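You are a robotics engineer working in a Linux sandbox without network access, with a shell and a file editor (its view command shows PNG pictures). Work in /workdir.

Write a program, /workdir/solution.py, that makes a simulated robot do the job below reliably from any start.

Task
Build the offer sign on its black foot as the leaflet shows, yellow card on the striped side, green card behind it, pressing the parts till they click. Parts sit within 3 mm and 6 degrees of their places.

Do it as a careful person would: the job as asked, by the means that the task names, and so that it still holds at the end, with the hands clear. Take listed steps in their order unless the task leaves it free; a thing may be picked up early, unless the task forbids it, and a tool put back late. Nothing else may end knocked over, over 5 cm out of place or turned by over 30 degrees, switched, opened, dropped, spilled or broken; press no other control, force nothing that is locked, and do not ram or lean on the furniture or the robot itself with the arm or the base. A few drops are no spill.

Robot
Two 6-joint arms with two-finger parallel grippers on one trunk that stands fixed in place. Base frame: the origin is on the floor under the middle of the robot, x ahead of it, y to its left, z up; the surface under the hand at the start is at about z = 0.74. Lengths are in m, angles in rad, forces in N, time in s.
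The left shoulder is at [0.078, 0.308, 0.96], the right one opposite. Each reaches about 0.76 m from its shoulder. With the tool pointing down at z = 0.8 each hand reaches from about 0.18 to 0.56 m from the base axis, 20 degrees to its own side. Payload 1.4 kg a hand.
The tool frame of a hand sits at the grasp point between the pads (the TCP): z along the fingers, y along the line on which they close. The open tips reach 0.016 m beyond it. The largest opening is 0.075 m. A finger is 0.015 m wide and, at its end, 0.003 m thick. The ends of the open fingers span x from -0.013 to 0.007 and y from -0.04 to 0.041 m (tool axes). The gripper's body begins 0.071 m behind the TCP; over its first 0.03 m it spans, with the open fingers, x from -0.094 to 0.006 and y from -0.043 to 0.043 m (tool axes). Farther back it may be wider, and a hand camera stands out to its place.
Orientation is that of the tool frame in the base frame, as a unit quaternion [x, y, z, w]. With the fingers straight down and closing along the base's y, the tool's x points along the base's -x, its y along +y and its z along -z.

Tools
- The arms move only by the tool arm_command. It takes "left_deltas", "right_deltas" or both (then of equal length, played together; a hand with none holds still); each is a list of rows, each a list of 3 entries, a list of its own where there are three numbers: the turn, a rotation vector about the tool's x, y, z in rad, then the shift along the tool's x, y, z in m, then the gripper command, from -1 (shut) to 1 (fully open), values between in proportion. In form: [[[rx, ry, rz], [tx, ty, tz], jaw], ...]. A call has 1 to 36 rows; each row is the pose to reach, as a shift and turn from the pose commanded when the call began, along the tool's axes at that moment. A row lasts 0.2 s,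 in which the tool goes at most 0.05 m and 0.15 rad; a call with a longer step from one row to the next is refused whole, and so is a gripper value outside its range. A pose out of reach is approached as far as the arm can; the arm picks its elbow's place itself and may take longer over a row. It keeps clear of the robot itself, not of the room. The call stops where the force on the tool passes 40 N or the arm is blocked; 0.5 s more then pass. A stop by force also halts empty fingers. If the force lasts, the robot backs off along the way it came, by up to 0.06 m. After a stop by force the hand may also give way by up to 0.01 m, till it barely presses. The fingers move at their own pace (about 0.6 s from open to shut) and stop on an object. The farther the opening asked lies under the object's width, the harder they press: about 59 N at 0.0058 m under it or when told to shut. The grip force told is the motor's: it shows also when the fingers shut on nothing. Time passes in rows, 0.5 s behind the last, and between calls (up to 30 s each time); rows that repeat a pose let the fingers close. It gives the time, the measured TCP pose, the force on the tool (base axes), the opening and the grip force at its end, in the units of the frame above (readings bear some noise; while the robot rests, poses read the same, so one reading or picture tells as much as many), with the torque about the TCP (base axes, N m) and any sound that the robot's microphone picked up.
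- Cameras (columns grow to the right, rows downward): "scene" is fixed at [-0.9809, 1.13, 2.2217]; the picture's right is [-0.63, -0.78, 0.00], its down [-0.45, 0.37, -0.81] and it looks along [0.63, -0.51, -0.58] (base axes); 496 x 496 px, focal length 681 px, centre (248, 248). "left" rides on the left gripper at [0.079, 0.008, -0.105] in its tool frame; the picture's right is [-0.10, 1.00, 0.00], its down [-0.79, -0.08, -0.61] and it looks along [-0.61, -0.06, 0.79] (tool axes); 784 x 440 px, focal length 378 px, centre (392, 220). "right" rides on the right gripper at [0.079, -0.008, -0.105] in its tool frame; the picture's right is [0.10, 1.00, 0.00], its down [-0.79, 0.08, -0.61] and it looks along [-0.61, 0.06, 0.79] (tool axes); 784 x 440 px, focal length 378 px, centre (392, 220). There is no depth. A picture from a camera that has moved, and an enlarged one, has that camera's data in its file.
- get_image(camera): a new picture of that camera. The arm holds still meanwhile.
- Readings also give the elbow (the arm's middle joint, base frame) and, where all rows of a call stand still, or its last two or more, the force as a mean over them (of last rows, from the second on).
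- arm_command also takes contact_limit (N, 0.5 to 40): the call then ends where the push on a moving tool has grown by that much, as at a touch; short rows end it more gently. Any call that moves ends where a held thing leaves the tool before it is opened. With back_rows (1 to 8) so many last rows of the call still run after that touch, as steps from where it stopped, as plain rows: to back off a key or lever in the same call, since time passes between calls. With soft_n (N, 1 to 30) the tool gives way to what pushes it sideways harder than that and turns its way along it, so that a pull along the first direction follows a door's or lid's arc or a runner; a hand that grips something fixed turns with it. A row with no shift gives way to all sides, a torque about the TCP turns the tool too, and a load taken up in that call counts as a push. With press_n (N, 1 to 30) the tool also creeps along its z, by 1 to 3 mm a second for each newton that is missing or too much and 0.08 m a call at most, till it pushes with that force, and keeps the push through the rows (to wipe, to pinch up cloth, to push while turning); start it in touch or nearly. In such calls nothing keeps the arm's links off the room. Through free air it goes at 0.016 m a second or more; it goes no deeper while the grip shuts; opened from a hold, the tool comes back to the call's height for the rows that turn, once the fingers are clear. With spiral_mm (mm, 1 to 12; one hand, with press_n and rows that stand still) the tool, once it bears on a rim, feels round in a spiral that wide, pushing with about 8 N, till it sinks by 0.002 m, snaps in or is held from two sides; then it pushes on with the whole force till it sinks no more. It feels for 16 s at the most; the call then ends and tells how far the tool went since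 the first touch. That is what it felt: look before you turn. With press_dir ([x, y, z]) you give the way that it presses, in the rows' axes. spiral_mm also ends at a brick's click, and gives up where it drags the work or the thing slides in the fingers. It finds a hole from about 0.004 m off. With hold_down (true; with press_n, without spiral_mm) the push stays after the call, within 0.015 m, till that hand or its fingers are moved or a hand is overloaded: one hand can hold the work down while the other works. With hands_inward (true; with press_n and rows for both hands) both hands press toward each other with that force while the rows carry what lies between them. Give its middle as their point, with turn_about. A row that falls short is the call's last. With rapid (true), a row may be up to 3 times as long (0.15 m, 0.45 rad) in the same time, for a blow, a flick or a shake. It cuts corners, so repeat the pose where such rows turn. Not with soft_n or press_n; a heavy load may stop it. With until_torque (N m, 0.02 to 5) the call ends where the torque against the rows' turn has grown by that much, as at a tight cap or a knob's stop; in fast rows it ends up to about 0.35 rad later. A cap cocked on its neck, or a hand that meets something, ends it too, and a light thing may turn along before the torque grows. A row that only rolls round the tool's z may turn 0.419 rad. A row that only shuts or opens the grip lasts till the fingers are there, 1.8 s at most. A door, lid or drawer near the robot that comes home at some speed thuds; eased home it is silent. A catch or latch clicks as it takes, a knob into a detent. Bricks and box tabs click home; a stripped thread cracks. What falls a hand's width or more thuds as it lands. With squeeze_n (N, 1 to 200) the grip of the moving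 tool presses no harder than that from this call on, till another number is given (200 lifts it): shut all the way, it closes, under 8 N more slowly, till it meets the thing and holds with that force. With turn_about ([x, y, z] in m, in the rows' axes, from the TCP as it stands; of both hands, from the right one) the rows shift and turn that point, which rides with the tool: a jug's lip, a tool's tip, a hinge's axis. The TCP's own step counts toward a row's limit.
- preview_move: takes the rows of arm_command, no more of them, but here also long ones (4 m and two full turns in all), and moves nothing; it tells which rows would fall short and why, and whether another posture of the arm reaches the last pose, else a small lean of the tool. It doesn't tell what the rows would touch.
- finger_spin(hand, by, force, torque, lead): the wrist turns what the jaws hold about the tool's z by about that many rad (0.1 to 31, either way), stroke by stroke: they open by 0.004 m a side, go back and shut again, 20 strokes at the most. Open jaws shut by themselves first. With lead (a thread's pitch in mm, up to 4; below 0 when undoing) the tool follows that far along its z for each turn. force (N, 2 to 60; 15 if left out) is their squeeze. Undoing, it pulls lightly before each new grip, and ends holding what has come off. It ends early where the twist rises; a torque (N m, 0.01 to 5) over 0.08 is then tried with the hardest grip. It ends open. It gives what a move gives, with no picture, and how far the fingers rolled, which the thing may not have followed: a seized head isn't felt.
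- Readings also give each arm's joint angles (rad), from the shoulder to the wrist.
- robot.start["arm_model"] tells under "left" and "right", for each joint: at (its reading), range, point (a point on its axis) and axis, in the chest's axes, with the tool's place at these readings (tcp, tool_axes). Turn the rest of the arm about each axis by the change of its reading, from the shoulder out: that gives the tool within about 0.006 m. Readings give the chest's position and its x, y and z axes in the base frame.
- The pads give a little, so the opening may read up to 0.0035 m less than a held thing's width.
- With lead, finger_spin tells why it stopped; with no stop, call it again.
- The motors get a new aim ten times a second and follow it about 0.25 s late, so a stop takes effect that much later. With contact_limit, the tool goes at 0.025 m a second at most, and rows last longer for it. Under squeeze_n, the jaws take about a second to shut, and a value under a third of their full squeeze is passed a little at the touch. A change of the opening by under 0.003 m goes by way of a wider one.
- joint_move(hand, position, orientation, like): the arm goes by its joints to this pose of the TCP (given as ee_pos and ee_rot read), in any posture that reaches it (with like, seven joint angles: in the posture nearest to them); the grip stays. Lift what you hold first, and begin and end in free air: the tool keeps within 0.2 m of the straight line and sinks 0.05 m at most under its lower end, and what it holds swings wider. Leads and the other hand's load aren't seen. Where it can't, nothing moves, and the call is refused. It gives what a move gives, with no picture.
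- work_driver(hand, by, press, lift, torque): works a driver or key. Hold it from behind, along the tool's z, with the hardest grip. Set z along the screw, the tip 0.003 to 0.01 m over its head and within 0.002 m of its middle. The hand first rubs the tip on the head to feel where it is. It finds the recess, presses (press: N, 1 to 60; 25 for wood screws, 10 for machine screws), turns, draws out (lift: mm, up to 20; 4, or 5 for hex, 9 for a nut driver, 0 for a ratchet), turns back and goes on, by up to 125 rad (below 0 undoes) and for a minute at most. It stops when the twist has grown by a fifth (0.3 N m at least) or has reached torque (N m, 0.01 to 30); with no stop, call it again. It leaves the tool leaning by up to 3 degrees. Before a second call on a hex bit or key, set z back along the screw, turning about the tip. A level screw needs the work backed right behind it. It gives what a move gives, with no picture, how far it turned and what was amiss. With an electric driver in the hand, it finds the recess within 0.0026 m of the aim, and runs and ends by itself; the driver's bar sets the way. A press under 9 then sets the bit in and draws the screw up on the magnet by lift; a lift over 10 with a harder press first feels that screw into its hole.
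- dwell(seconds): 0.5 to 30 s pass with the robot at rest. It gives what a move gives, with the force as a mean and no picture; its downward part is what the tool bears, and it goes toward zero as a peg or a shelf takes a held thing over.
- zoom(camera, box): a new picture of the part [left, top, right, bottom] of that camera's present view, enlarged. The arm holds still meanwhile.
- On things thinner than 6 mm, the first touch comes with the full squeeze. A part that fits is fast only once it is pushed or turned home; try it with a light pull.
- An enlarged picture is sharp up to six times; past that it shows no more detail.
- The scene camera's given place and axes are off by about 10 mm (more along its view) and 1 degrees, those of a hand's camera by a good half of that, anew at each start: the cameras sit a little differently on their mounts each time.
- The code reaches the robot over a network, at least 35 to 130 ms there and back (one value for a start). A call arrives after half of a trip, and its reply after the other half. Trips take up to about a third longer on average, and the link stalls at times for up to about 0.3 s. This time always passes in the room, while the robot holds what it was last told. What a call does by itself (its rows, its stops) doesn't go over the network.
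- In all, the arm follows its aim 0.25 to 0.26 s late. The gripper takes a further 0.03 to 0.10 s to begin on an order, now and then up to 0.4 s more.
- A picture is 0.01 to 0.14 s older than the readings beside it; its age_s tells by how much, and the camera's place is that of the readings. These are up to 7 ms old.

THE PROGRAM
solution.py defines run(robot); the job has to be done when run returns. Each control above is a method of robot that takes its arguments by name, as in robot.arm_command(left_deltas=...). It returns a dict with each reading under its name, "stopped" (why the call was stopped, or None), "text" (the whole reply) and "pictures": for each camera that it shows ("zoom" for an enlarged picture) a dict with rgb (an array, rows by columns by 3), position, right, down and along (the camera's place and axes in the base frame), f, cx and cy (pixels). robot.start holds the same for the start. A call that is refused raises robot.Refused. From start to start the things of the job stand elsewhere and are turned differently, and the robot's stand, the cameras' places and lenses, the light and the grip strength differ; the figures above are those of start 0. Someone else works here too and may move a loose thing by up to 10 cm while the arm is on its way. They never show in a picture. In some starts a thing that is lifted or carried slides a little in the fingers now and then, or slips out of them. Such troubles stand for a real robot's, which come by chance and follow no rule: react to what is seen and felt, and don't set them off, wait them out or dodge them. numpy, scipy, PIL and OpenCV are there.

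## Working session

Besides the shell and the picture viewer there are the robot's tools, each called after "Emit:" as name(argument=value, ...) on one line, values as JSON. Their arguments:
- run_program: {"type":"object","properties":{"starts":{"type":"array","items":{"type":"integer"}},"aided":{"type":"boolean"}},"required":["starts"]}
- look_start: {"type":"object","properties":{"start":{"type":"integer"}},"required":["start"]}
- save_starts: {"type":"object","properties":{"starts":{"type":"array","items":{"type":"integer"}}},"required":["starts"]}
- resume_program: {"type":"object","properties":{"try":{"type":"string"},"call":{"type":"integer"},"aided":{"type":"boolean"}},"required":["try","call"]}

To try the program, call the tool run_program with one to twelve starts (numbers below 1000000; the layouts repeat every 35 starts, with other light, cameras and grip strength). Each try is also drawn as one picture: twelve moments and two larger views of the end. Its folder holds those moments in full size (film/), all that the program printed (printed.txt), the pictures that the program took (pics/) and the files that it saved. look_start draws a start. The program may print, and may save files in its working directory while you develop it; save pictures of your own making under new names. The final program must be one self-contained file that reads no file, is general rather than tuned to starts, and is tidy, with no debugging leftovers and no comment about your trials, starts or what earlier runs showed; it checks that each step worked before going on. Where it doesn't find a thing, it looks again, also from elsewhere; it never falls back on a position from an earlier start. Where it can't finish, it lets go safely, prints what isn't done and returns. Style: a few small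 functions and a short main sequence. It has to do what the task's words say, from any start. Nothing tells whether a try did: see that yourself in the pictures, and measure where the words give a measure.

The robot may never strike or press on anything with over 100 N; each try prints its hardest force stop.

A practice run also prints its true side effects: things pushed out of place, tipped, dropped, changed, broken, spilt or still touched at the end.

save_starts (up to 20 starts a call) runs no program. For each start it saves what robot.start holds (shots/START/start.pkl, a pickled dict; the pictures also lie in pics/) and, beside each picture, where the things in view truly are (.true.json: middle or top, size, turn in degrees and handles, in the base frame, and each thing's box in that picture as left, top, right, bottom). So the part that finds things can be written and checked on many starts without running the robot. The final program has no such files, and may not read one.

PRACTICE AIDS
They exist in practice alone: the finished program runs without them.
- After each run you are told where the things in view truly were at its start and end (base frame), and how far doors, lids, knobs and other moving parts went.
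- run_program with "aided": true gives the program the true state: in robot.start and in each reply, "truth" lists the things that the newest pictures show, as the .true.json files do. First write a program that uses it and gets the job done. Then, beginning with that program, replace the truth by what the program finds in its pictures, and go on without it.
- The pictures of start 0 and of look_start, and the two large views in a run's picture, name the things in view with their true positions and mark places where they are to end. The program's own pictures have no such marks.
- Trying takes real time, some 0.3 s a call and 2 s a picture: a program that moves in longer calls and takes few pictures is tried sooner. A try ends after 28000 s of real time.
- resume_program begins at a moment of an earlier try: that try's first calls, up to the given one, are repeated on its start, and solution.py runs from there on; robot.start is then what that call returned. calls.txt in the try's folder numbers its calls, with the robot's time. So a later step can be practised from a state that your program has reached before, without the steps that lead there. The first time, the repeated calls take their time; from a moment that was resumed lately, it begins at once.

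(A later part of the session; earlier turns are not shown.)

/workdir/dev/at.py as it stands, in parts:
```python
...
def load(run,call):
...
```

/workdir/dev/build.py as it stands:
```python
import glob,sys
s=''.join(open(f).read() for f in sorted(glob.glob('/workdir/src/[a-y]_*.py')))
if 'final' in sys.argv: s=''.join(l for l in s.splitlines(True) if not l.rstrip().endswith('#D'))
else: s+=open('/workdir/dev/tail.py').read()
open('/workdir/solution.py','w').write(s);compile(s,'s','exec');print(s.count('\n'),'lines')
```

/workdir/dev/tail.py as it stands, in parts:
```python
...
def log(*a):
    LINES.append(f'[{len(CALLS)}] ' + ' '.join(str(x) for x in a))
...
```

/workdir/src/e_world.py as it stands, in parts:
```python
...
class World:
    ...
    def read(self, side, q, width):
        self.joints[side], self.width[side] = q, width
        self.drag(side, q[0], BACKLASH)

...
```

View /workdir/runs/055_start212/film.png

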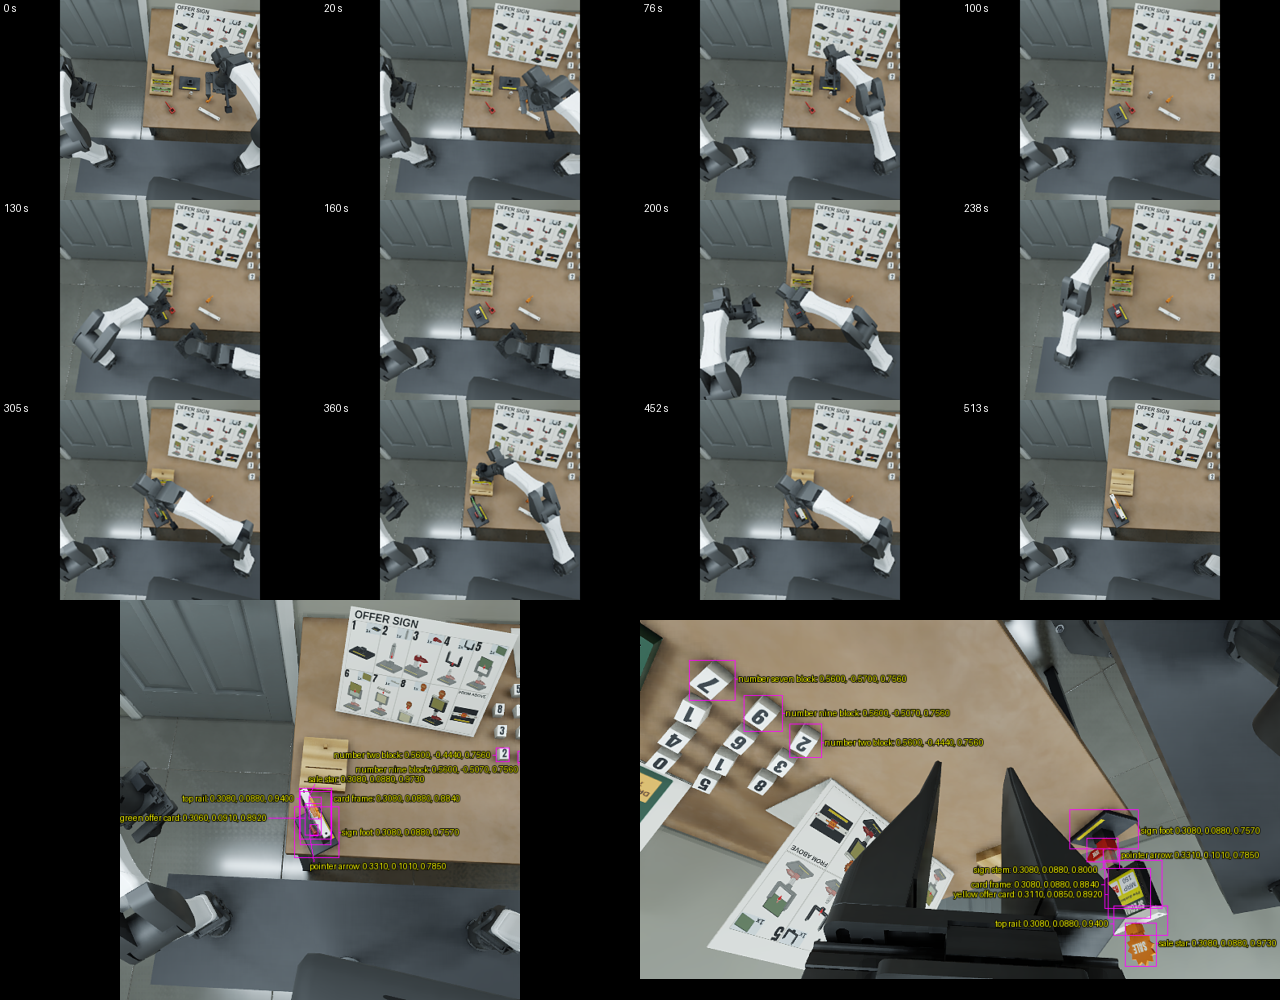

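```bash
cd /workdir && cat src/g_find.py src/c_parts.py
```

```text
# ---------------------------------------------------------------- finding things

# Bounds on log(red/green), log(green/blue) and log(green), all against the table's.
COLOURS = {'yellow': ((-0.3, 0.5, -0.4), (0.08, 9, 9)), 'white': ((-0.33, -0.4, 0.03), (-0.1, -0.13, 9)), 'red': ((0.5, -0.5, -9), (9, 0.2, 9)),
           'orange': ((0.22, 0.3, -9), (9, 9, 9)), 'green': ((-9, -0.02, -0.8), (-0.35, 9, 9)), 'black': ((-0.6, -0.7, -9), (-0.05, -0.1, -0.55)),
           'table': ((-0.12, -0.15, -0.8), (0.12, 0.2, 0.35))}
HUES = dict(zip(PARTS, ('black', 'white', 'red', 'black', 'green', 'yellow', 'white', 'orange')))
# By which patch a thing is spotted: its colour, its middle (mm) and its usual area as seen (square mm).
BEACONS = {'foot': ('yellow', (0, -32, 12), 450), 'arrow': ('red', (18, 0, 12), 1000), 'star': ('orange', (0, 0, 30), 1100),
           'block': ('green', (0, -58, 42), 1500), 'rail': ('white', (0, 0, 10), 2000), 'stem': ('white', (0, 0, 83), 200)}
# Where the hands look from: x, y to the hand's own side, z, yaw inward and tilt.
LOOKOUTS = ((0.27, 0.14, 1.04, 10, 12), (0.23, 0.15, 1.0, 12, -3), (0.31, 0.14, 1.09, 8, 24), (0.3, 0.33, 1.05, 30, 15),
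            (0.38, 0.13, 1.03, -5, 15), (0.3, 0.3, 1.03, -10, 8), (0.42, 0.28, 1.03, 50, 15), (0.25, 0.3, 1.0, 30, -3))
ON_TABLE = spread(1, 1, 0.3, 0.1, 0.1, 1)
STANDING = spread(12, 12, 0.3, 0.1, 0.1, 10)
FALLEN = spread(6, 6, 8, 6, 6, 6)


def colour_masks(picture):
    level = np.log(picture.rgb + 4)
    hue = np.dstack([level[..., 0] - level[..., 1], level[..., 1] - level[..., 2], level[..., 1]])
    brown = hue[((hue[..., :2] > (0.06, 0.1)) & (hue[..., :2] < (0.45, 0.6))).all(2) & (hue[..., 2] > 3.5)]
    if len(brown) > 500:
        hue -= np.median(brown[brown[:, 2] > np.percentile(brown[:, 2], 75) - 0.35], 0)
    return {name: ((hue > low) & (hue < high)).all(2) for name, (low, high) in COLOURS.items()}


def patches(rig, picture, masks, name):
    """Where patches of the thing's colour and size lie, likeliest first."""
    colour, middle, usual = BEACONS[name]
    camera, known = rig.world.where(picture.side + ' camera'), placed(rig.world.scene(name))
    mask = cv2.morphologyEx(masks[colour].astype(np.uint8), cv2.MORPH_CLOSE, np.ones((3, 3)))
    _, _, stats, centres = cv2.connectedComponentsWithStats(mask)
    found = []
    for count, ray in zip(stats[1:, 4], picture.rays(centres[1:]) @ camera[:3, :3].T):
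        depth = (TABLE + middle[2] * MM - camera[2, 3]) / min(ray[2], -0.01)
        place, odd = camera[:3, 3] + depth * ray, abs(np.log(count * (depth / picture.f / MM) ** 2 / usual))
        if odd < 1.7 and 0.14 < place[0] < 0.8 and abs(place[1]) < 0.5 and not hidden(place[None], camera[:3, 3], known, 1 * MM)[0]:
            found.append((odd, place))
    return [place for _, place in sorted(found, key=lambda item: item[0])[:8]]


def ground_points(camera, picture, pixels, height=0.0):
    """Where the rays through these pixels come down to this height over the table."""
    rays = picture.rays(pixels) @ camera[:3, :3].T
    return camera[:3, 3] + rays * (TABLE + height - camera[2, 3]) / np.minimum(rays[..., 2:], -0.01)


def strays(rig, picture, masks, name, near):
    """The pixels of the largest patches of the part's colour near that place that belong to no known thing."""
    world, square = rig.world, np.ones((3, 3))
    camera, bare = world.where(picture.side + ' camera'), masks['table'].astype(np.uint8)
    top = cv2.fillConvexPoly(np.zeros_like(bare), cv2.convexHull(np.argwhere(cv2.erode(bare, square, iterations=4))[:, ::-1].astype(np.int32)), 1)
    y, x = np.nonzero(cv2.dilate(top, square, iterations=12) & masks[HUES[name]])
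    points = ground_points(camera, picture, np.c_[x, y])
    known = placed(world.scene('block', *['foot'] * (name != 'frame'))) + world.arm(picture.side)[:3] + world.arm(OTHER[picture.side]) + rig.room[2:]
    known += [(STRIPE, T) for thing, T in world.scene().items() if thing == 'foot']
    keep = norm(points[:, :2] - near[:2]) < 0.35
    keep[keep] = ~hidden(points[keep], camera[:3, 3], known, 3 * MM)
    mask = np.zeros_like(bare)
    mask[y[keep], x[keep]] = 1
    mask = cv2.morphologyEx(mask, cv2.MORPH_OPEN, square[:2, :2])
    count, labels = cv2.connectedComponents(cv2.dilate(mask, square, iterations=3))
    found = [np.argwhere((labels == k) & (mask > 0))[:, ::-1] for k in range(1, count)]
    return sorted([patch for patch in found if len(patch) > 80], key=lambda patch: norm(ground_points(camera, picture, patch.mean(0))[:2] - near[:2]) - 0.003 * len(patch) ** 0.5)[:3]


def lying_poses(rig, picture, masks, name, patch):
    """Poses, found by a random search, in which the part would rest on something and cover the patch but no bare table."""
    shape, random, camera = SHAPES[name], np.random.default_rng(0), rig.world.where(picture.side + ' camera')
    dots = np.vstack([shape.corners[ConvexHull(shape.corners).vertices], random.choice(shape.dots, 50)]) - shape.centre
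    ways = np.array([(np.cos(a), np.sin(a)) for a in np.arange(24) * 15 * DEG]).T
    extents = random.choice(patch, 60) @ ways
    inland = cv2.distanceTransform(cv2.erode(masks['table'].astype(np.uint8), np.ones((2, 2))), cv2.DIST_L2, 3)
    outside = np.ones(inland.shape, np.uint8)
    outside[patch[:, 1], patch[:, 0]] = 0
    offshore, coloured = cv2.distanceTransform(outside, cv2.DIST_L2, 3), dots[:, 2] + shape.centre[2] < (CARD_BAND * MM if 'card' in name else 1)
    props = placed({thing: T for thing, T in rig.world.scene().items() if thing in ('foot', 'block')})

    def judge(guesses):
        turned = dots @ Rotation.from_quat(guesses[:, :4]).as_matrix().transpose(0, 2, 1)
        lift = guesses[:, 6].clip(0, 0.025)
        height = lift - turned[..., 2].min(1)
        middles = ground_points(camera, picture, guesses[:, 4:6], height[:, None])
        points = turned + middles[:, None]
        afloat = np.min([lift] + [prop.distance(apply(inv(T), points.reshape(-1, 3))).reshape(len(lift), -1).min(1) for prop, T in props], 0)
        at = picture.pixels(apply(inv(camera), points)).clip(0, picture.size - 1)
        x, y = np.round(at).astype(int).transpose(2, 0, 1)
        spilt = inland[y, x].clip(0, 15).mean(1) + offshore[y, x][:, coloured].clip(0, 8).mean(1)
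        left_out = (extents - (at @ ways).max(1)[:, None]).max(2)
        return spilt + 2 * left_out.clip(0, 15).mean(1) + 4 * height + 100 * abs(afloat), middles
    guesses = np.c_[unit(random.normal(size=(1500, 4))), random.normal(patch.mean(0), 10, (1500, 2)), random.normal(0, 0.015, 1500)]
    costs = judge(guesses)[0]
    for step in np.geomspace(1, 0.08, 70):
        trials = guesses + step * random.normal(size=guesses.shape) * (0.12, 0.12, 0.12, 0.12, 8, 8, 0.005)
        trial_costs = judge(trials)[0]
        guesses, costs = np.where((trial_costs < costs)[:, None], trials, guesses), np.minimum(costs, trial_costs)
        best = np.argsort(costs)[:max(150, int(0.95 * len(costs)))]
        guesses, costs = guesses[best], costs[best]
    poses = []
    for guess, middle in zip(guesses, judge(guesses)[1]):
        T = pose(middle, Rotation.from_quat(guess[:4]).as_rotvec()) @ pose(-shape.centre)
        if len(poses) < 40 and all(gap(T @ turn, other)[1] > 8 * DEG for other in poses for turn in PARTS[name].turns):
            poses.append(T)
    return poses


def likely_poses(rig, picture, masks, name):
    """Groups of poses at which to look for the thing, each with its slack."""
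    world, last, groups = rig.world, rig.last_seen.get(name), []
    if name in BEACONS:
        yaws = np.arange(0, 360 / (len(PARTS[name].turns) if name in PARTS else 1), 15) * DEG
        groups += [([yawed(yaw, place) @ pose(-np.array(BEACONS[name][1]) * MM) for yaw in yaws], STANDING) for place in patches(rig, picture, masks, name)]
    if name not in STEPS and last is not None:
        steps = np.arange(-2, 3)
        groups.append(([pose((0.045 * x, 0.045 * y, 0)) @ last @ yawed(15 * DEG * turn) for x, y, turn in itertools.product(steps, steps, steps)], STANDING))
    if name in STEPS and last is not None:
        groups += [(lying_poses(rig, picture, masks, name, patch), FALLEN) for patch in strays(rig, picture, masks, name, last[:3, 3])]
        homes = [(PARTS[name].mate, PARTS[name].seat)] + [('block', pose(place)) for thing, (place, _) in ON_BLOCK.items() if thing == name]
        groups += [([world.where(base) @ local], FALLEN / 2) for base, local in homes if base in world.scene()]
    return groups


def has_hue(wide, masks, name, fit):
    """Whether the wide picture shows the thing's colour along the inside of this fit's outline."""
    outline = fit.outline
    x, y = np.round(wide.pixels(outline.picture.rays(outline.pixels)) - 2 * outline.normals).astype(int).clip(0, wide.size - 1).T
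    log('    hue', name, round(fit.quality, 2), round(fit.share, 2), name in HUES and round(masks[HUES[name]][y, x].mean(), 2))  #D
    return name not in HUES or masks[HUES[name]][y, x].mean() > 0.15


def arrow_upside_down(fit):
    """The arrow's shape is the same either way up, but only its front bears a label."""
    facing = unit(inv(fit.T)[:3, 3])[1]
    x, z = np.mgrid[22:42, 8:15]
    green = fit.outline.picture.colours(fit.outline.picture.pixels(apply(fit.T, np.dstack([x, 0 * x, z]) * MM)))[..., 1]
    log('  label', round(facing, 2), round(np.log(green + 10).std(), 2), round(fit.share, 2))  #D
    return fit.share > 0.9 and abs(facing) > 0.3 and (np.log(green + 10).std() > 0.2) == (facing > 0)


def recognise(rig, picture, name, starts, slack, fitting):
    """The fitting fit of the thing near any of these poses that most edges speak for, and the pose that it began from."""
    world, camera, ranked, fits = rig.world, picture.side + ' camera', [], []
    screens = rig.screens(picture.side, name)
    for T in starts:
        world.put(name, None, T, slack)
        seen, doubt, _ = world.between(camera, name)
        outline = Outline(picture, SHAPES[name], seen, screens)
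        if outline.count > 20 and outline.share > 0.5:
            ranked.append((guesses(picture, outline, seen, doubt, most=3)[0][0], T))
    for _, T in sorted(ranked, key=lambda item: -item[0])[:5 if slack is STANDING else 12]:
        world.put(name, None, T, slack)
        fits.append((rig.fit(picture, name), T))
    world.forget(name)
    return max([(fit, T) for fit, T in fits if fit and fit.share > 0.6 and fitting(fit)], key=lambda item: (item[0].score - 0.4) * item[0].outline.count, default=(None, None))


def spot(rig, picture, masks, name):
    """Tries the thing's likely poses in the picture, and the best of them again in enlarged ones."""
    world, side, shape, tried, checked = rig.world, picture.side, SHAPES[name], [], []
    fitting = functools.partial(has_hue, picture, masks, name)
    for starts, slack in likely_poses(rig, picture, masks, name):
        fit, T = recognise(rig, picture, name, starts, slack, fitting)
        log('  patch', name, len(starts), starts[0][:3, 3].round(3), fit and (round(fit.quality, 2), round(fit.share, 2)))  #D
        if fit and fit.quality > GOOD_FIT - 0.05:
            tried.append((fit.score, [start for start in starts if slack is FALLEN or gap(start, T)[0] < 0.08], slack, world.where(side + ' camera') @ fit.T))
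    for _, starts, slack, T in sorted(tried, key=lambda item: -item[0])[:3]:
        close = rig.shoot(side, apply(T, (shape.corners - shape.centre) * 1.3 + shape.centre))
        fit, _ = recognise(rig, close, name, starts + [T], slack, fitting)
        log('  close', name, len(starts), fit and (round(fit.quality, 2), round(fit.share, 2)))  #D
        if fit and fit.quality > GOOD_FIT + 0.06:
            checked.append((fit.quality + 0.03 * (slack is STANDING), fit, slack))
            if name not in rig.last_seen or fit.quality > 0.72:
                break
    if checked:
        _, fit, slack = max(checked, key=lambda item: item[0])
        T = world.where(side + ' camera') @ fit.T
        if slack is STANDING:
            T = yawed(np.arctan2(T[1, 0], T[0, 0]), (*T[:2, 3], TABLE))
        if name == 'arrow' and name in rig.last_seen and arrow_upside_down(fit):
            T = T @ pose(2 * shape.centre * UP, (np.pi, 0, 0))
        world.put(name, None, T, 2 * slack)
        if not rig.measure([fit.outline.picture], name):
            world.forget(name)


def find(rig, names):
    """Looks from one lookout after the other, with each hand at least once, until these things are found."""
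    world = rig.world
    for name in names:
        rig.lose(name)
    for x, y, z, yaw, tilt in LOOKOUTS:
        for side, s in (('right', -1), ('left', 1)):
            lookout = solve_arm(side, pointing((x, s * y, z), -s * yaw * DEG, tilt * DEG))
            if clearance(world.arm(side, lookout), placed(world.scene()) + rig.obstacles()) < 0.015:
                continue
            if clearance(world.arm(side, lookout), world.arm(OTHER[side]), 0.05) < 0.04:
                rig.travel(OTHER[side], HOME[OTHER[side]])
            rig.travel(side, lookout)
            picture = rig.shoot(side)
            masks = colour_masks(picture)
            rig.views.append((picture, masks['table'], world.joints[side]))
            for name in BEACONS:
                if name in world.scene() and (fit := rig.fit(picture, name)) and fit.share > 0.7:
                    rig.measure([picture], name)
            for name in names:
                if name not in world.base:
                    spot(rig, picture, masks, name)
        if len(rig.views) >= 4 and all(name in world.base for name in names):
            return
    raise Trouble('could not find the ' + ' and the '.join(name for name in names if name not in world.base))


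def open_table(rig, points):
    """Which of these points were seen to be bare table, or lie behind a known thing."""
    world, bare = rig.world, np.zeros(len(points), bool)
    for picture, mask, q in rig.views:
        camera = world.true_links(picture.side, q)[-1] @ world.local[picture.side + ' camera']
        at = picture.pixels(apply(inv(camera), points))
        x, y = np.round(at).astype(int).clip(0, picture.size - 1).T
        bare |= picture.inside(at) & (mask[y, x] | hidden(points, camera[:3, 3], placed(world.scene()), 4 * MM))
    return bare


# ---------------------------------------------------------------- the parts, the robot and the room

def frame_solids():
    solids = [block(0, 16.3, 11.8, 9.1), block(16.3, 23.8, 59.6, 9)]
    for s in (-1, 1):
        solids += [block(23.8, 98.3, 3.15, 9, s * 56.45), [circle(z, r, s * 56.3) for z, r in ((98.3, 2.3), (103, 2.3), (105.4, 1.5))]]
        solids += [[ring(z, 2.8, (9 - y) / 2, s * 50.5, k * (9 + y) / 2) for z, y in ((23.8, 5.4), (93.4, 5.4), (97.4, 7.8))] for k in (-1, 1)]
        solids += [[ring(z, 2.8, y, s * 50.5) for z, y in ((23.8, 2.3), (93.4, 2.3), (97.4, 1.2))]]
    return solids


def star_solids():
    rim = [(r * np.sin(k * 15 * DEG), 36 + r * np.cos(k * 15 * DEG)) for k, r in enumerate([27, 21] * 12)]
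    return [block(0, 13.5, 12, 8)] + [plate([(0, 36), rim[k - 1], rim[k], rim[k + 1]], 2) for k in range(0, 24, 2)]


def finger_solids(s, off=0.0):
    rings = ((16, 6.1, -3.7, 0.4, 3.1), (13, 6.2, -7.5, 0.1, 3.7), (-11.5, 6.5, -29.5, 1.1, 7.9), (-40, 6.9, -49.6, 1.7, 19.5),
             (-54, 7, -62, 1.7, 25), (-54.5, 7, -94, 1.7, 25), (-71, 7, -94, 1.7, 25))
    rings = [[(x, s * (off + y), z) for x, y in ((back, inner), (front, inner), (front, outer), (back, outer))] for z, front, back, inner, outer in rings]
    return list(zip(rings, rings[1:]))


CARD_BAND = 52.4
CARD = [block(0, 73, 52.2, 1)], [[(-s * 52.2, s, CARD_BAND), (s * 52.2, s, CARD_BAND), (s * 52.2, s, CARD_BAND - 0.6)] for s in (-1, 1)]
SHAPES = {
    'foot': Shape([block(0, 12, 60, 40), block(12, 34, 15, 15)], [loop(ring(34, 8.35, 8.35))[::-1], loop(ring(12.3, 40, 4, 0, -32.1))],
                  tint=(-1, -1, -1), bevels=[3, 0.4]),
    'stem': Shape([[ring(0, 7.6, 7.6), ring(2.4, 8, 8), ring(75, 8, 8)], [ring(75, 5.5, 5.5), ring(85.7, 5.5, 5.5), ring(88, 4.4, 4.4)]], bevels=[0.4] * 2),
    'arrow': Shape([block(0, 22, 13, 13), plate([(13, 0), (45, 0), (65.8, 10.8), (65.8, 11.2), (45, 22), (13, 22)], 2)],
                   [loop(ring(22, 8.56, 8.56))[::-1]], tint=(1, -1, 0), bevels=[0.4] * 2),
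    'frame': Shape(frame_solids(), tint=(-1, -1, -1), bevels=[0.4] * 2 + [0.5, 0, 0.3, 0.3, 0.3] * 2, smooth=(3, 8)),
    'green card': Shape(*CARD, tint=(-1, 1, 0), bevels=[0.1], light=(1, 0, 1)),
    'yellow card': Shape(*CARD, tint=(-1, 2, -1), bevels=[0.1], light=(1, 0, 1)),
    'rail': Shape([block(0, 11.5, 62.7, 9), [ring(11.5, 3.5, 3.5), ring(18, 3.5, 3.5), ring(20.3, 2.75, 2.75)]],
                  [loop(circle(11.5, 2.87, x))[::-1] for x in (-56.3, 56.3)], tint=(0, 0, 1), bevels=[0.3] * 2, inner=[1]),
    'star': Shape(star_solids(), tint=(1, 0, -1), bevels=[0.4] + [0.2] * 12),
    'block': Shape([block(0, 23.5, 65.2, 80.2)], bevels=[0.3]),
    'fingers': Shape(finger_solids(-1, 37.5) + finger_solids(1, 37.5), tint=(-1, -1, -1), smooth=range(12),
                     trusted=lambda points, along: (points[:, 2] > -36) & ((abs(along[:, 2]) > 0.2) | (points[:, 2] > 15.5))),
}
STRIPE = Shape([block(12, 12.3, 40, 4, 0, -32.1)])
FINGERS = {s: Shape(finger_solids(s)) for s in (-1, 1)}
PALM = Shape([block(-108, -59, 51, 45, -44), block(-200, -108, 30, 30, -44)], step=1)
CAMERA = Shape([block(-140, -99, 21, 25, 93), block(-129, -115, 45, 14, 30)], step=1)
LINKS = {2: Shape([block(-30, 285, 45, 42, -15)], step=2), 3: Shape([block(-50, 35, 36, 36), block(-104, -28, 34, 31, 59)], step=1.5)}
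TRUNK = Shape([block(792, 858, 164, 450), block(858, 1500, 45, 45, -35)] + [block(858, 1000, 52, 52, 60, y) for y in (-300, 300)], step=4)
TABLE_TOP = Shape([block(640, 740, 800, 1200, 600)], step=200)
LEAFLET = Shape([[ring(740, 100, 600, 100), ring(1010, 100, 600, 180)]], step=200)


class Grips:
    """Tool poses in a part's frame, from (point in mm, closing axis, width in mm, cost), at these tilts about the closing axis."""

    def __init__(self, places, tilts, short=0):
        axes = {'x': (0, 0, np.pi / 2), 'y': (0, 0, 0), 'z': (np.pi / 2, 0, 0), 'x+y': (0, 0, -np.pi / 4), 'x-y': (0, 0, np.pi / 4)}
        rows = [(drawn_back(pose(np.array(point) * MM, axes[axis]) @ pointing((0, 0, 0), flip, tilt * DEG), short * MM), width * MM, cost)
                for point, axis, width, cost in places for flip in (0, np.pi) for tilt in tilts]
        self.poses, self.widths, self.costs = (np.array(column) for column in zip(*rows))

    def __add__(self, other):
        both = copy.copy(self)
        vars(both).update({key: np.concatenate([column, vars(other)[key]]) for key, column in vars(self).items()})
        return both


class Part:
    """How a part is held and where it goes; lengths in mm, in the part's own frame.

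    grips: for setting it; pinches: for picking it up however it lies; mate, seat: the part that takes it, and where;
    turns: its symmetry; entry: how far over the seat it begins to fit tightly; clear: how far over it it is free;
    span: how far from its middle it fits; play: how exactly it is aimed; short: how far over the seat it is let go.
    """

    def __init__(self, grips, pinches, mate=None, seat=(0, 0, 0), turns=1, entry=0, clear=0, span=8, play=0.8, short=0, snaps=True):
        self.grips, self.pinches = Grips(grips, range(-30, 76, 5)), Grips(pinches or grips, range(0, 360, 10), 8)
        self.mate, self.seat, self.snaps = mate, pose(np.array(seat) * MM), snaps
        self.turns = np.array([yawed(k * 2 * np.pi / turns) for k in range(turns)])
        self.entry, self.clear, self.span, self.play, self.short = np.array([entry, max(entry, clear), span, play, short]) * MM


def mirrored(*places):
    return [((s * x, y, z), *rest) for (x, y, z), *rest in places for s in (-1, 1)]


CARD_GRIPS = [((0, 0, 78), 'y', 2, 0)] + mirrored(((20, 0, 78), 'y', 2, 1))
CARD_PINCHES = [((0, 0, 7), 'y', 2, 0)] + mirrored(*[((45, 0, z), 'y', 2, z / 60) for z in (8, 36, 65)], *[((x, 0, 36.5), 'z', 73, 5) for x in (14, 38)])
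PARTS = {
    'foot': Part([((0, 0, 32), axis, 30, 0) for axis in 'xy'], None),
    'stem': Part([((0, 0, 56), axis, 16, 0) for axis in 'xy'], [((0, 0, z), axis, 16, z / 20) for z in (12, 24, 66) for axis in 'xy'],
                 'foot', (0, 0, 16), turns=4, entry=18),
    'arrow': Part([((0, 0, 20), 'y', 26, 0), ((0, 0, 26), 'y', 26, 3), ((28, 0, 20), 'y', 4, 4), ((0, 0, 20), 'x+y', 36, 5), ((0, 0, 20), 'x-y', 36, 5)],
                  [((37, 0, 11), 'z', 22, 0), ((44, 0, 11), 'y', 4, 0), ((0, 0, 11), 'y', 26, 3)],
                  'stem', (0, 0, 18), entry=57, clear=70, play=0.45, snaps=False),
    'frame': Part([((0, 0, 29), 'y', 18, 0)] + mirrored(((6, 0, 29), 'y', 18, 0.8), ((54, 0, 88), 'y', 18, 7), ((53.6, 0, 80), 'x', 12, 6)),
                  [((0, 0, 8), 'x', 23.6, 1)] + mirrored(((53.6, 0, 45), 'x', 12, 0), ((53.6, 0, 80), 'x', 12, 1), ((54, 0, 45), 'y', 18, 0), ((33, 0, 20), 'z', 7.5, 1)),
                  'stem', (0, 0, 75), turns=2, entry=13, span=5.5),
    'green card': Part(CARD_GRIPS, CARD_PINCHES, 'frame', (0, 3.85, 23.8), turns=2, entry=74, clear=82, span=30, snaps=False),
    'yellow card': Part(CARD_GRIPS, CARD_PINCHES, 'frame', (0, -3.85, 23.8), turns=2, entry=74, clear=82, span=30, short=13, snaps=False),
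    'rail': Part([((0, 0, 18.2), 'y', 18, 0)] + mirrored(((42, 0, 19), 'y', 18, 9)), mirrored(((42, 0, 5.75), 'y', 18, 0), ((42, 0, 5.75), 'z', 11.5, 0)),
                 'frame', (0, 0, 98.3), turns=2, entry=7.2, span=40),
    'star': Part([((0, 0, 20), 'y', 16, 0), ((0, 0, 38), 'y', 4, 4), ((0, 0, 52), 'y', 4, 6), ((0, 0, 40), 'x', 54, 8)],
                 [((0, 0, 6), 'x', 24, 0), ((0, 0, 6), 'y', 16, 1), ((0, 0, 36), 'x', 54, 2), ((0, 0, 52), 'y', 4, 1)],
                 'rail', (0, 0, 11.5), turns=2, entry=8.8, span=3.5),
}
STEPS = list(PARTS)[1:]
SQUAT = ('arrow', 'rail')
REVERSIBLE = {'stem': 0.088, 'rail': 0.0115}
ON_BLOCK = {'green card': ((0, -0.0585, 0.006), spread(1, 0.7, 0.5, 2.5, 0.5, 1)), 'yellow card': ((0, -0.0135, 0.006), spread(1, 0.7, 0.5, 2.5, 0.5, 1)),
            'frame': ((0, 0.05, 0.0235), spread(0.7, 0.7, 0.5, 0.7, 0.7, 2))}
```

```bash
cd /workdir && cat dev/card.sh dev/drop.sh; python3 dev/sum.py runs/054_* | sed -E 's/ tree[0-9]+@[0-9]+//g; s/stopped in row [0-9]+ \((left|right) hand\): //g; s/; the commanded pose.*>/>/; s/^(054_start[0-9]+).*\| (green|yello)/\1 \2/' | grep -v 'held thing left the tool>' | cut -c1-200 | awk '!seen[substr($0,9,60)]++' | head -90
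```

```text
# card.sh seed repeat name
python3 dev/build.py; (echo "SEED, REPEAT, WHICH = $1, $2, ['$3']"; cat dev/exp7.py) >> solution.py
# drop.sh seed chance [list]
python3 dev/build.py; (echo "SEED, CHANCE, WHICH = $1, $2, ${3:-STEPS}"; cat dev/exp6.py) >> solution.py
054_start100 | foot@16 3.4r10 footmove 
   <215 NOTE drop yellow card [ 0.453 -0.021  0.967]> 
   <217 TROUBLE yellow card dropped> 
   <228 NOTE drag 16.4 ('left', [[0.416, -0.052, 0.778], [0.486, -0.052, 0.778]], array([ 0.34,  0.  , -0.94]))> 
   <248 TROUBLE yellow card no way to take hold of the yellow card> 
   <256 NOTE drag inf None> 
   <266 NOTE drag 21.4 ('right', [[0.455, -0.047, 0.78], [0.415, -0.047, 0.78]], array([-0.,  0., -1.]))> 
   <295 NOTE drag 21.6 ('right', [[0.43, -0.052, 0.777], [0.47, -0.052, 0.777]], array([ 0.34,  0.  , -0.94]))> 
   <322 NOTE drag 14.5 ('left', [[0.442, -0.052, 0.777], [0.482, -0.052, 0.777]], array([ 0.34,  0.  , -0.94]))> 
   <352 NOTE drag 17.3 ('left', [[0.458, -0.05, 0.777], [0.418, -0.05, 0.777]], array([ 0.34,  0.  , -0.94]))> 
054_start101 yello@187 6.1l55 ~yello@195 
   <203 NOTE drop yellow card [0.446 0.056 0.975]> 
   <220 NOTE drag 12.7 ('left', [[0.477, 0.067, 0.788], [0.391, 0.017, 0.788]], array([ 0.,  0., -1.]))> 
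   <248 NOTE drag 7.9 ('left', [[0.422, 0.036, 0.783], [0.325, 0.01, 0.783]], array([ 0.,  0., -1.]))> | yello@268 19.3l10 
   <282 TROUBLE yellow card the fingers missed the yellow card> | yello@297 19.3r-117 
   <309 TROUBLE yellow card the fingers missed the yellow card> 
   <323 NOTE drag 4.9 ('right', [[0.373, 0.012, 0.775], [0.312, -0.023, 0.775]], array([ 0.17,  0.3 , -0.94]))> | yello@342 19.4r63 
   <366 NOTE drag 4.7 ('right', [[0.371, 0.01, 0.772], [0.31, -0.025, 0.772]], array([ 0.17,  0.3 , -0.94]))> | yello@385 20.4r63 
   <411 NOTE drag 4.8 ('right', [[0.369, 0.008, 0.772], [0.308, -0.027, 0.772]], array([ 0.17,  0.3 , -0.94]))> | yello@430 21.2l-10 
   <445 TROUBLE yellow card the fingers missed the yellow card> | 448 calls cpu 378
054_start102 yello@214 5.4r35 
   <229 NOTE drop yellow card [0.472 0.004 0.9  ]> 
   <243 NOTE drag 16.8 ('right', [[0.435, -0.003, 0.781], [0.335, -0.003, 0.781]], array([-0.,  0., -1.]))> | yello@261 16.0l-130 
   <276 NOTE meeting 6.3 [0.409 0.001 1.132]> | yello@278 2.7r55 x1 | rail@316 5.3r5 x1 | star@348 4.8r-10 x1 | 384 calls cpu 108
054_start103 
   <18 NOTE drag 8.8 ('left', [[0.202, 0.108, 0.767], [0.299, 0.082, 0.767]], array([ 0.,  0., -1.]))> | foot@38 2.9r40 footmove | stem@65 1.2r35 x1 | arrow@98 2.8r25 
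   <103 TROUBLE arrow the arrow is not where it was> | arrow@113 6.2l-170 
   <129 NOTE meeting 6.2 [ 0.351 -0.02   1.123]> | arrow@131 0.5r50 x1 | frame@173 4.5l25 x1 | green@207 1.4r35 ~green@214 
   <222 NOTE drop green card [0.382 0.038 0.972]> 
   <224 TROUBLE green card dropped> 
   <236 NOTE drag 13.8 ('left', [[0.323, 0.077, 0.769], [0.303, 0.042, 0.769]], array([ 0.29, -0.5 , -0.82]))> | green@254 18.2l10 
   <268 NOTE meeting 32.0 [ 0.445 -0.081  1.18 ]> | green@270 30.1r-150 
   <286 NOTE meeting 31.8 [0.314 0.06  1.122]> | green@288 30.1l-120 
   <304 NOTE meeting 3.8 [0.368 0.07  1.067]> | green@306 0.2r40 ~frame@332 x1 | yello@348 4.6r55 x2 | rail@395 1.0r25 ~rail@399 x1 | star@427 14.2r50 x1 | 464 calls cpu 175
054_start120 | stem@16 1.2l20 x1 | arrow@50 2.5l25 
   <89 NOTE meeting 4.1 [0.281 0.158 1.023]> | arrow@91 0.4r45 ~arrow@137 x2 | frame@158 4.4l25 x1 | green@191 2.5r45 ~green@197 
   <209 NOTE drop green card [0.34  0.194 0.836]> 
   <223 NOTE drag 13.3 ('left', [[0.368, 0.192, 0.781], [0.343, 0.095, 0.781]], array([ 0.,  0., -1.]))> | green@241 11.7l110 ~green@248 
   <259 NOTE meeting 8.6 [0.401 0.04  1.146]> | green@262 0.4r45 x1 | yello@308 5.2r55 ~yello@314 x1 | rail@351 1.6l30 
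   <377 TROUBLE rail the left arm is up against something> 
   <476 None ['left hand out of reach, approached as far as the arm can: row 9 (row 9: joint 4 at its end (1 is at the shoulder); short by 0.005 m and 0.> | 484 calls cpu 174
054_start74 yello@191 6.1l40 
   <206 NOTE drop yellow card [0.44  0.219 0.868]> 
   <208 TROUBLE yellow card dropped> ~yello@217 
   <219 NOTE drag 20.6 ('left', [[0.398, 0.219, 0.781], [0.348, 0.133, 0.781]], array([ 0.,  0., -1.]))> | yello@238 16.1l-90 
   <254 NOTE meeting 8.2 [0.398 0.009 1.088]> | yello@257 1.0r40 x1 | rail@296 1.8l30 x1 | star@336 2.8l30 x1 | 371 calls cpu 140
054_start77 yello@200 5.9l45 
   <213 NOTE drop yellow card [0.54  0.079 0.939]> 
   <215 TROUBLE yellow card dropped> | yello@240 7.2l-120 
   <244 TROUBLE yellow card the yellow card is not where it was> 
   <310 TROUBLE yellow card the yellow card is not where it was> | 312 calls cpu 265
054_start83 yello@185 4.5l40 
   <205 NOTE drop yellow card [ 0.461 -0.015  0.862]> 
   <249 NOTE drag 9.7 ('left', [[0.476, -0.006, 0.798], [0.379, -0.032, 0.798]], array([ 0.26, -0.22, -0.94]))> 
   <339 NOTE drag 13.3 ('left', [[0.482, -0.012, 0.789], [0.385, 0.014, 0.789]], array([ 0.32, -0.12, -0.94]))> 
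   <370 NOTE drag 12.0 ('right', [[0.469, -0.011, 0.789], [0.369, -0.011, 0.789]], array([-0.,  0., -1.]))> ~yello@373 
   <398 NOTE drag 20.1 ('right', [[0.457, -0.011, 0.781], [0.389, 0.007, 0.781]], array([-0.,  0., -1.]))> 
   <426 NOTE drag 7.3 ('right', [[0.411, 0.003, 0.781], [0.324, 0.053, 0.781]], array([-0.,  0., -1.]))> | yello@444 18.7r-117 
   <459 TROUBLE yellow card the fingers missed the yellow card> | 463 calls cpu 636
054_start91 green@163 2.1l25 
   <180 NOTE drop green card [0.253 0.456 0.954]> 
   <216 TROUBLE green card could not find the green card> 
   <381 TROUBLE green card could not find the green card> | 383 calls cpu 136
054_start94 green@197 6.0r45 
   <215 NOTE drop green card [ 0.51  -0.04   0.965]> 
   <217 TROUBLE green card dropped> ~green@237 
   <239 TROUBLE green card no way to take hold of the green card> ~green@256 
   <258 TROUBLE green card no way to take hold of the green card> 
   <339 TROUBLE green card no way to take hold of the green card> | 339 calls cpu 295
054_start96 green@187 2.2r35 
   <202 NOTE drop green card [0.439 0.005 0.9  ]> 
   <215 NOTE drag 3.0 ('right', [[0.416, 0.005, 0.779], [0.378, -0.006, 0.779]], array([ 0.44,  0.37, -0.82]))> | green@234 13.3l0 ~green@237 
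   <243 TROUBLE green card the left arm is up against something> 
   <255 NOTE drag 2.9 ('right', [[0.418, 0.005, 0.776], [0.379, -0.006, 0.776]], array([ 0.44,  0.37, -0.82]))> ~green@258 | green@273 13.7l-180 ~green@276 
   <293 NOTE drag 2.5 ('right', [[0.414, 0.004, 0.774], [0.376, -0.006, 0.774]], array([ 0.44,  0.37, -0.82]))> ~green@296 | green@311 15.3l-160 ~green@314 
   <332 NOTE drag 2.4 ('right', [[0.414, 0.007, 0.774], [0.375, -0.004, 0.774]], array([ 0.26,  0.22, -0.94]))> | green@351 18.3l-180 
   <364 TROUBLE green card the fingers missed the green card> 
   <377 NOTE drag 2.8 ('right', [[0.401, 0.003, 0.758], [0.373, -0.025, 0.758]], array([ 0.26,  0.22, -0.94]))> | green@396 18.0l-160 
   <415 NOTE meeting 5.9 [ 0.328 -0.138  0.913]> | green@417 1.3r40 x1 | yello@460 5.4r50 x1 | rail@496 2.6r30 x1 | star@531 2.8r30 ~rail@555 
   <558 None ['heard: pop']> ~rail@563 x1 | rail@563 1.3r45 x0 | 583 calls cpu 239
054_start99 | stem@16 1.1r20 x1 
   <52 NOTE shift 9.0 [ 0.295 -0.105]> | arrow@52 1.5r15 
   <57 TROUBLE arrow the arrow is not where it was> 
   <67 NOTE shift 10.2 [ 0.295 -0.09 ]> | arrow@67 2.3l10 | arrow@89 3.8r10 x1 | frame@128 7.7r30 x1 | green@164 1.3r30 ~green@168 
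   <178 NOTE drop green card [0.405 0.073 0.861]> 
   <180 TROUBLE green card dropped> | green@193 17.2l63 
   <201 TROUBLE green card the fingers missed the green card> | green@214 16.2l-10 
   <284 NOTE drag 3.3 ('left', [[0.363, 0.079, 0.776], [0.293, 0.009, 0.776]], array([-0., -0., -1.]))> | green@304 19.8l-30 ~green@316 
   <333 NOTE drag 3.4 ('left', [[0.354, 0.069, 0.785], [0.283, -0.001, 0.785]], array([-0., -0., -1.]))> | green@351 11.7l83 ~green@355 
   <355 TROUBLE green card the green card is not where it was> | 356 calls cpu 303
```

```bash
cd /workdir && python3 - <<'E'
import glob,re,os,pickle,numpy as np
n=0
for d in sorted(glob.glob('runs/*')):
    if not os.path.exists(d+'/log.txt') or not os.path.exists(d+'/calls.pkl'):continue
    L=open(d+'/log.txt').read()
    if 'NOTE drop' in L: continue
    n+=1
    step=None
    for l in L.split('\n'):
        m=re.match(r'\[(\d+)\] +STEP (\w+)',l)
        if m:step=(int(m[1]),m[2])
        m=re.match(r'\[(\d+)\] TEXT stopped in row (\d+) \((\w+) hand\): the held thing left',l)
        if m:
            s,c=pickle.load(open(d+'/calls.pkl','rb'))
            k=int(m[1]);nm,a,r=c[k-1];side=m[3]
            rows=a.get(side+'_deltas')
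            # time since grip
            j=k-1
            while j>0 and not(c[j][0]=='arm_command' and side+'_deltas' in c[j][1] and c[j][1][side+'_deltas'][-1][2]>-0.99):j-=1
            g=next(x for x in c[j+1:] if x[0]=='arm_command')[2]
            print(os.path.basename(d),step,k,'row',m[2],'of',rows and len(rows),np.round(r[side+'_ee_pos'],2),'dt',round(r['time_s']-g['time_s'],1),'from',np.round(g[side+'_ee_pos'],2),'thud' in l)
print(n)
E
```

```text
027_start10 (242, 'rail') 258 row 14 of 30 [ 0.29 -0.33  1.  ] dt 6.1 from [ 0.33 -0.17  0.76] True
027_start11 (48, 'stem') 61 row 10 of 10 [ 0.41 -0.14  0.85] dt 4.7 from [ 0.39 -0.27  0.8 ] False
027_start16 None 32 row 23 of 25 [0.43 0.06 0.83] dt 8.0 from [0.44 0.04 0.77] False
037_start27 None 32 row 1 of 33 [ 0.61 -0.04  0.84] dt 5.2 from [ 0.59 -0.06  0.77] False
045_start106 (16, 'foot') 27 row 9 of 9 [ 0.5  -0.08  0.83] dt 3.2 from [ 0.48 -0.09  0.77] False
045_start110 (27, 'foot') 73 row 20 of 23 [ 0.45 -0.04  0.9 ] dt 83.5 from [0.58 0.02 0.78] False
048_start108 (16, 'foot') 30 row 7 of 24 [ 0.47 -0.16  0.9 ] dt 5.0 from [ 0.47 -0.16  0.77] False
048_start108 (267, 'star') 282 row 15 of 23 [ 0.39 -0.04  0.99] dt 6.4 from [0.31 0.05 0.76] True
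050_start61 (279, 'rail') 293 row 8 of 24 [ 0.41 -0.25  0.94] dt 4.5 from [ 0.39 -0.25  0.76] False
052_start79 (20, 'foot') 37 row 10 of 17 [ 0.44 -0.09  0.84] dt 5.7 from [ 0.48 -0.09  0.77] False
052_start79 (279, 'rail') 293 row 11 of 36 [ 0.31 -0.32  0.92] dt 5.2 from [ 0.27 -0.18  0.76] True
053_start89 (69, 'arrow') 84 row 12 of 18 [ 0.44 -0.1   0.91] dt 5.4 from [ 0.35 -0.05  0.76] True
053_start89 (263, 'rail') 278 row 14 of 35 [ 0.28 -0.43  1.  ] dt 5.7 from [ 0.36 -0.25  0.76] True
055_start216 (16, 'stem') 31 row 7 of 26 [ 0.41 -0.3   0.89] dt 4.3 from [ 0.41 -0.31  0.8 ] False
055_start216 (284, 'rail') 297 row 12 of 36 [ 0.29 -0.24  1.  ] dt 5.4 from [ 0.29 -0.24  0.76] True
055_start217 (225, 'yellow') 239 row 1 of 20 [0.46 0.11 0.85] dt 3.4 from [0.47 0.11 0.83] False
138
```

```bash
cd /workdir && for r in 101 83 99 96 102 103 120 74; do echo $r $(grep -E 'gripped (green|yellow)|STEP (green|yellow)' runs/054_start$r/log.txt | sed -E 's/ card//; s/gripped (green|yellow)/w/; s/STEP (green|yellow)//; s/ +/ /g' | tr '\n' ' ' | cut -c1-600); done; cat dev/exp7.py; cat dev/pics.py
```

```text
101 [147] 5.9 left [0. 0. 0.078] 55 [157] w 0.0008 [187] 6.1 left [0. 0. 0.078] 55 [199] w 0.001 [268] 19.3 left [-0.041 -0.017 0.036] 10 [282] w 0.0 [297] 19.3 right [-0.038 0.018 0.036] -117 [309] w 0.0 [342] 19.4 right [-0.038 -0.016 0.036] 63 [352] w 0.0 [385] 20.4 right [-0.038 -0.017 0.036] 63 [397] w 0.0 [430] 21.2 left [-0.035 -0.017 0.036] -10 [445] w 0.0
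83 [144] 1.5 left [0. 0. 0.078] 30 [154] w 0.0007 [185] 4.5 left [0. 0. 0.078] 40 [201] w 0.0007 [444] 18.7 right [0.038 0.018 0.036] -117 [459] w 0.0001
99 [164] 1.3 right [0. 0. 0.078] 30 [174] w 0.0009 [193] 17.2 left [ 0.038 -0.017 0.036] 63 [201] w 0.0002 [214] 16.2 left [ 0.041 -0.018 0.036] -10 [222] w 0.0 [236] 17.8 left [-0.021 -0.018 0.036] 43 [246] w 0.0 [262] 19.3 left [ 0.038 -0.018 0.036] 63 [272] w 0.0 [304] 19.8 left [ 0.049 -0.019 0.036] -30 [320] w 0.0002 [351] 11.7 left [-0.035 -0.008 0.036] 83
96 [187] 2.2 right [0. 0. 0.078] 35 [198] w 0.0011 [234] 13.3 left [ 0.038 -0.009 0.036] 0 [273] 13.7 left [-0.038 0.01 0.036] -180 [311] 15.3 left [-0.034 0.011 0.036] -160 [351] 18.3 left [-0.014 0.015 0.036] -180 [364] w 0.0 [396] 18.0 left [-0.032 0.015 0.036] -160 [412] w 0.0715 [417] 1.3 right [0.02 0. 0.078] 40 [427] w 0.0011 [460] 5.4 right [0. 0. 0.078] 50 [472] w 0.0008
102 [176] 2.6 right [0. 0. 0.078] 30 [186] w 0.0009 [214] 5.4 right [0. 0. 0.078] 35 [225] w 0.0007 [261] 16.0 left [-0.051 0. 0.003] -130 [273] w 0.0006 [278] 2.7 right [0. 0. 0.078] 55 [287] w 0.0009
103 [207] 1.4 right [0. 0. 0.078] 35 [218] w 0.001 [254] 18.2 left [ 0.012 -0.014 0.036] 10 [265] w 0.0717 [270] 30.1 right [-0.049 0. 0.001] -150 [280] w 0.0009 [288] 30.1 left [0.052 0. 0.004] -120 [298] w 0.001 [306] 0.2 right [0. 0. 0.078] 40 [315] w 0.0005 [348] 4.6 right [0. 0. 0.078] 55 [360] w 0.0007
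120 [191] 2.5 right [0. 0. 0.078] 45 [205] w 0.0006 [241] 11.7 left [-0.053 0. 0.005] 110 [256] w 0.0009 [262] 0.4 right [0. 0. 0.078] 45 [275] w 0.0007 [308] 5.2 right [0. 0. 0.078] 55 [324] w 0.0008
74 [148] 2.5 right [0. 0. 0.078] 40 [163] w 0.0011 [191] 6.1 left [0. 0. 0.078] 40 [202] w 0.0005 [238] 16.1 left [0.053 0. 0.036] -90 [251] w 0.0009 [257] 1.0 right [0. 0. 0.078] 40 [266] w 0.0008

def real_run(robot):
    rig = Rig(robot); world = rig.world
    survey(rig)
    rnd = np.random.default_rng([int(abs(robot.start['left_ee_pos'][0]) * 1e4), SEED])
    def get(rig, name):
        fetch(rig, name)
        if not look(rig, SIDES, [name])[name]: raise Trouble('not in hand')
    for name in WHICH:
        log('NOTE first', name)
        # a stand-in seat, so that grips are planned as in the job
        world.put('stem', 'foot', PARTS['stem'].seat, SEATED) if 0 else None
        try:
            persist(rig, get, name)
            for k in range(REPEAT):
                side = world.carrier(name); rig.axial[side] = False
                path = [world.joints[side]] + find_path(rig, side, world.joints_for(side, over_seat(world, name, PARTS[name].clear + 0.014)))
                fine = np.vstack([np.linspace(a, b, int(abs(a - b).max() / 0.05) + 2) for a, b in zip(path, path[1:])])
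                rig.drive(side, list(fine[1:2 + int((rnd.uniform(0.0, 0.7) if k == 0 else 0.9) * len(fine))]), 0.03)
                log('NOTE drop', name, world.where(name)[:3, 3])
                rig.grip(side, min(OPEN, world.width[side] + 0.035)); rig.grip(side, 0.0)
                first = [1]
                def again(rig, name):
                    if first: first.pop(); raise Trouble('dropped')
                    T = world.where(name); log('NOTE found', apply(T, SHAPES[name].centre), 'up', T[2, :3])
                    get(rig, name)
                persist(rig, again, name)
                log('NOTE GOT', name)
        except Trouble as t:
            log('NOTE GAVE UP', name, t)
            break
        set_aside(rig, name) if name == WHICH[-1] else None
        break
    stand_down(rig)

def seat_of(world, name, height=0.0):
    return raised(seat_on(world.where('foot'), name), height)
"""pics.py run call...: the pictures taken at these calls"""
from PIL import Image
import glob,sys,pickle,os
run=sys.argv[1]
start,calls=pickle.load(open(f'/workdir/runs/{run}/calls.pkl','rb'))
files=iter([f for f in sorted(glob.glob(f'/workdir/runs/{run}/pics/*.png'),key=lambda f:int(os.path.basename(f).split('_')[0])) if not os.path.basename(f).startswith('000')])
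at={k+1:[next(files) for _ in r['pictures']] for k,(n,a,r) in enumerate(calls)}
f=[]
for a in sys.argv[2:]:
    lo,*hi=map(int,a.split('-'))
    for c in range(lo,(hi or [lo])[0]+1): f+=[(c,x) for x in at[c]]
from PIL import ImageDraw
im=Image.new('RGB',(1568,440*((len(f)+1)//2)))
for k,(c,x) in enumerate(f):
    p=Image.open(x).rotate(180);ImageDraw.Draw(p).text((4,4),f'{c} {os.path.basename(x)}',fill=(255,255,0));im.paste(p,(784*(k%2),440*(k//2)))
im.save('/workdir/dev/v.png');print([c for c,_ in f])
```

```bash
cd /workdir && python3 - <<'E'
from PIL import Image
import glob
ims=[]
for r in (100,101,77,83,94,99):
    im=Image.open(f'runs/054_start{r}/film.png').crop((120,600,520,1000));ims.append(im)
W=Image.new('RGB',(1200,800))
for k,im in enumerate(ims):W.paste(im,(k%3*400,k//3*400))
W.save('pics/cardfails.png')
E
ls runs/054_start101/film | head -20
```

```text
00_0s.png
01_27s.png
02_98s.png
03_128s.png
04_169s.png
05_242s.png
06_301s.png
07_425s.png
08_557s.png
09_697s.png
10_1001s.png
11_1073s.png
```

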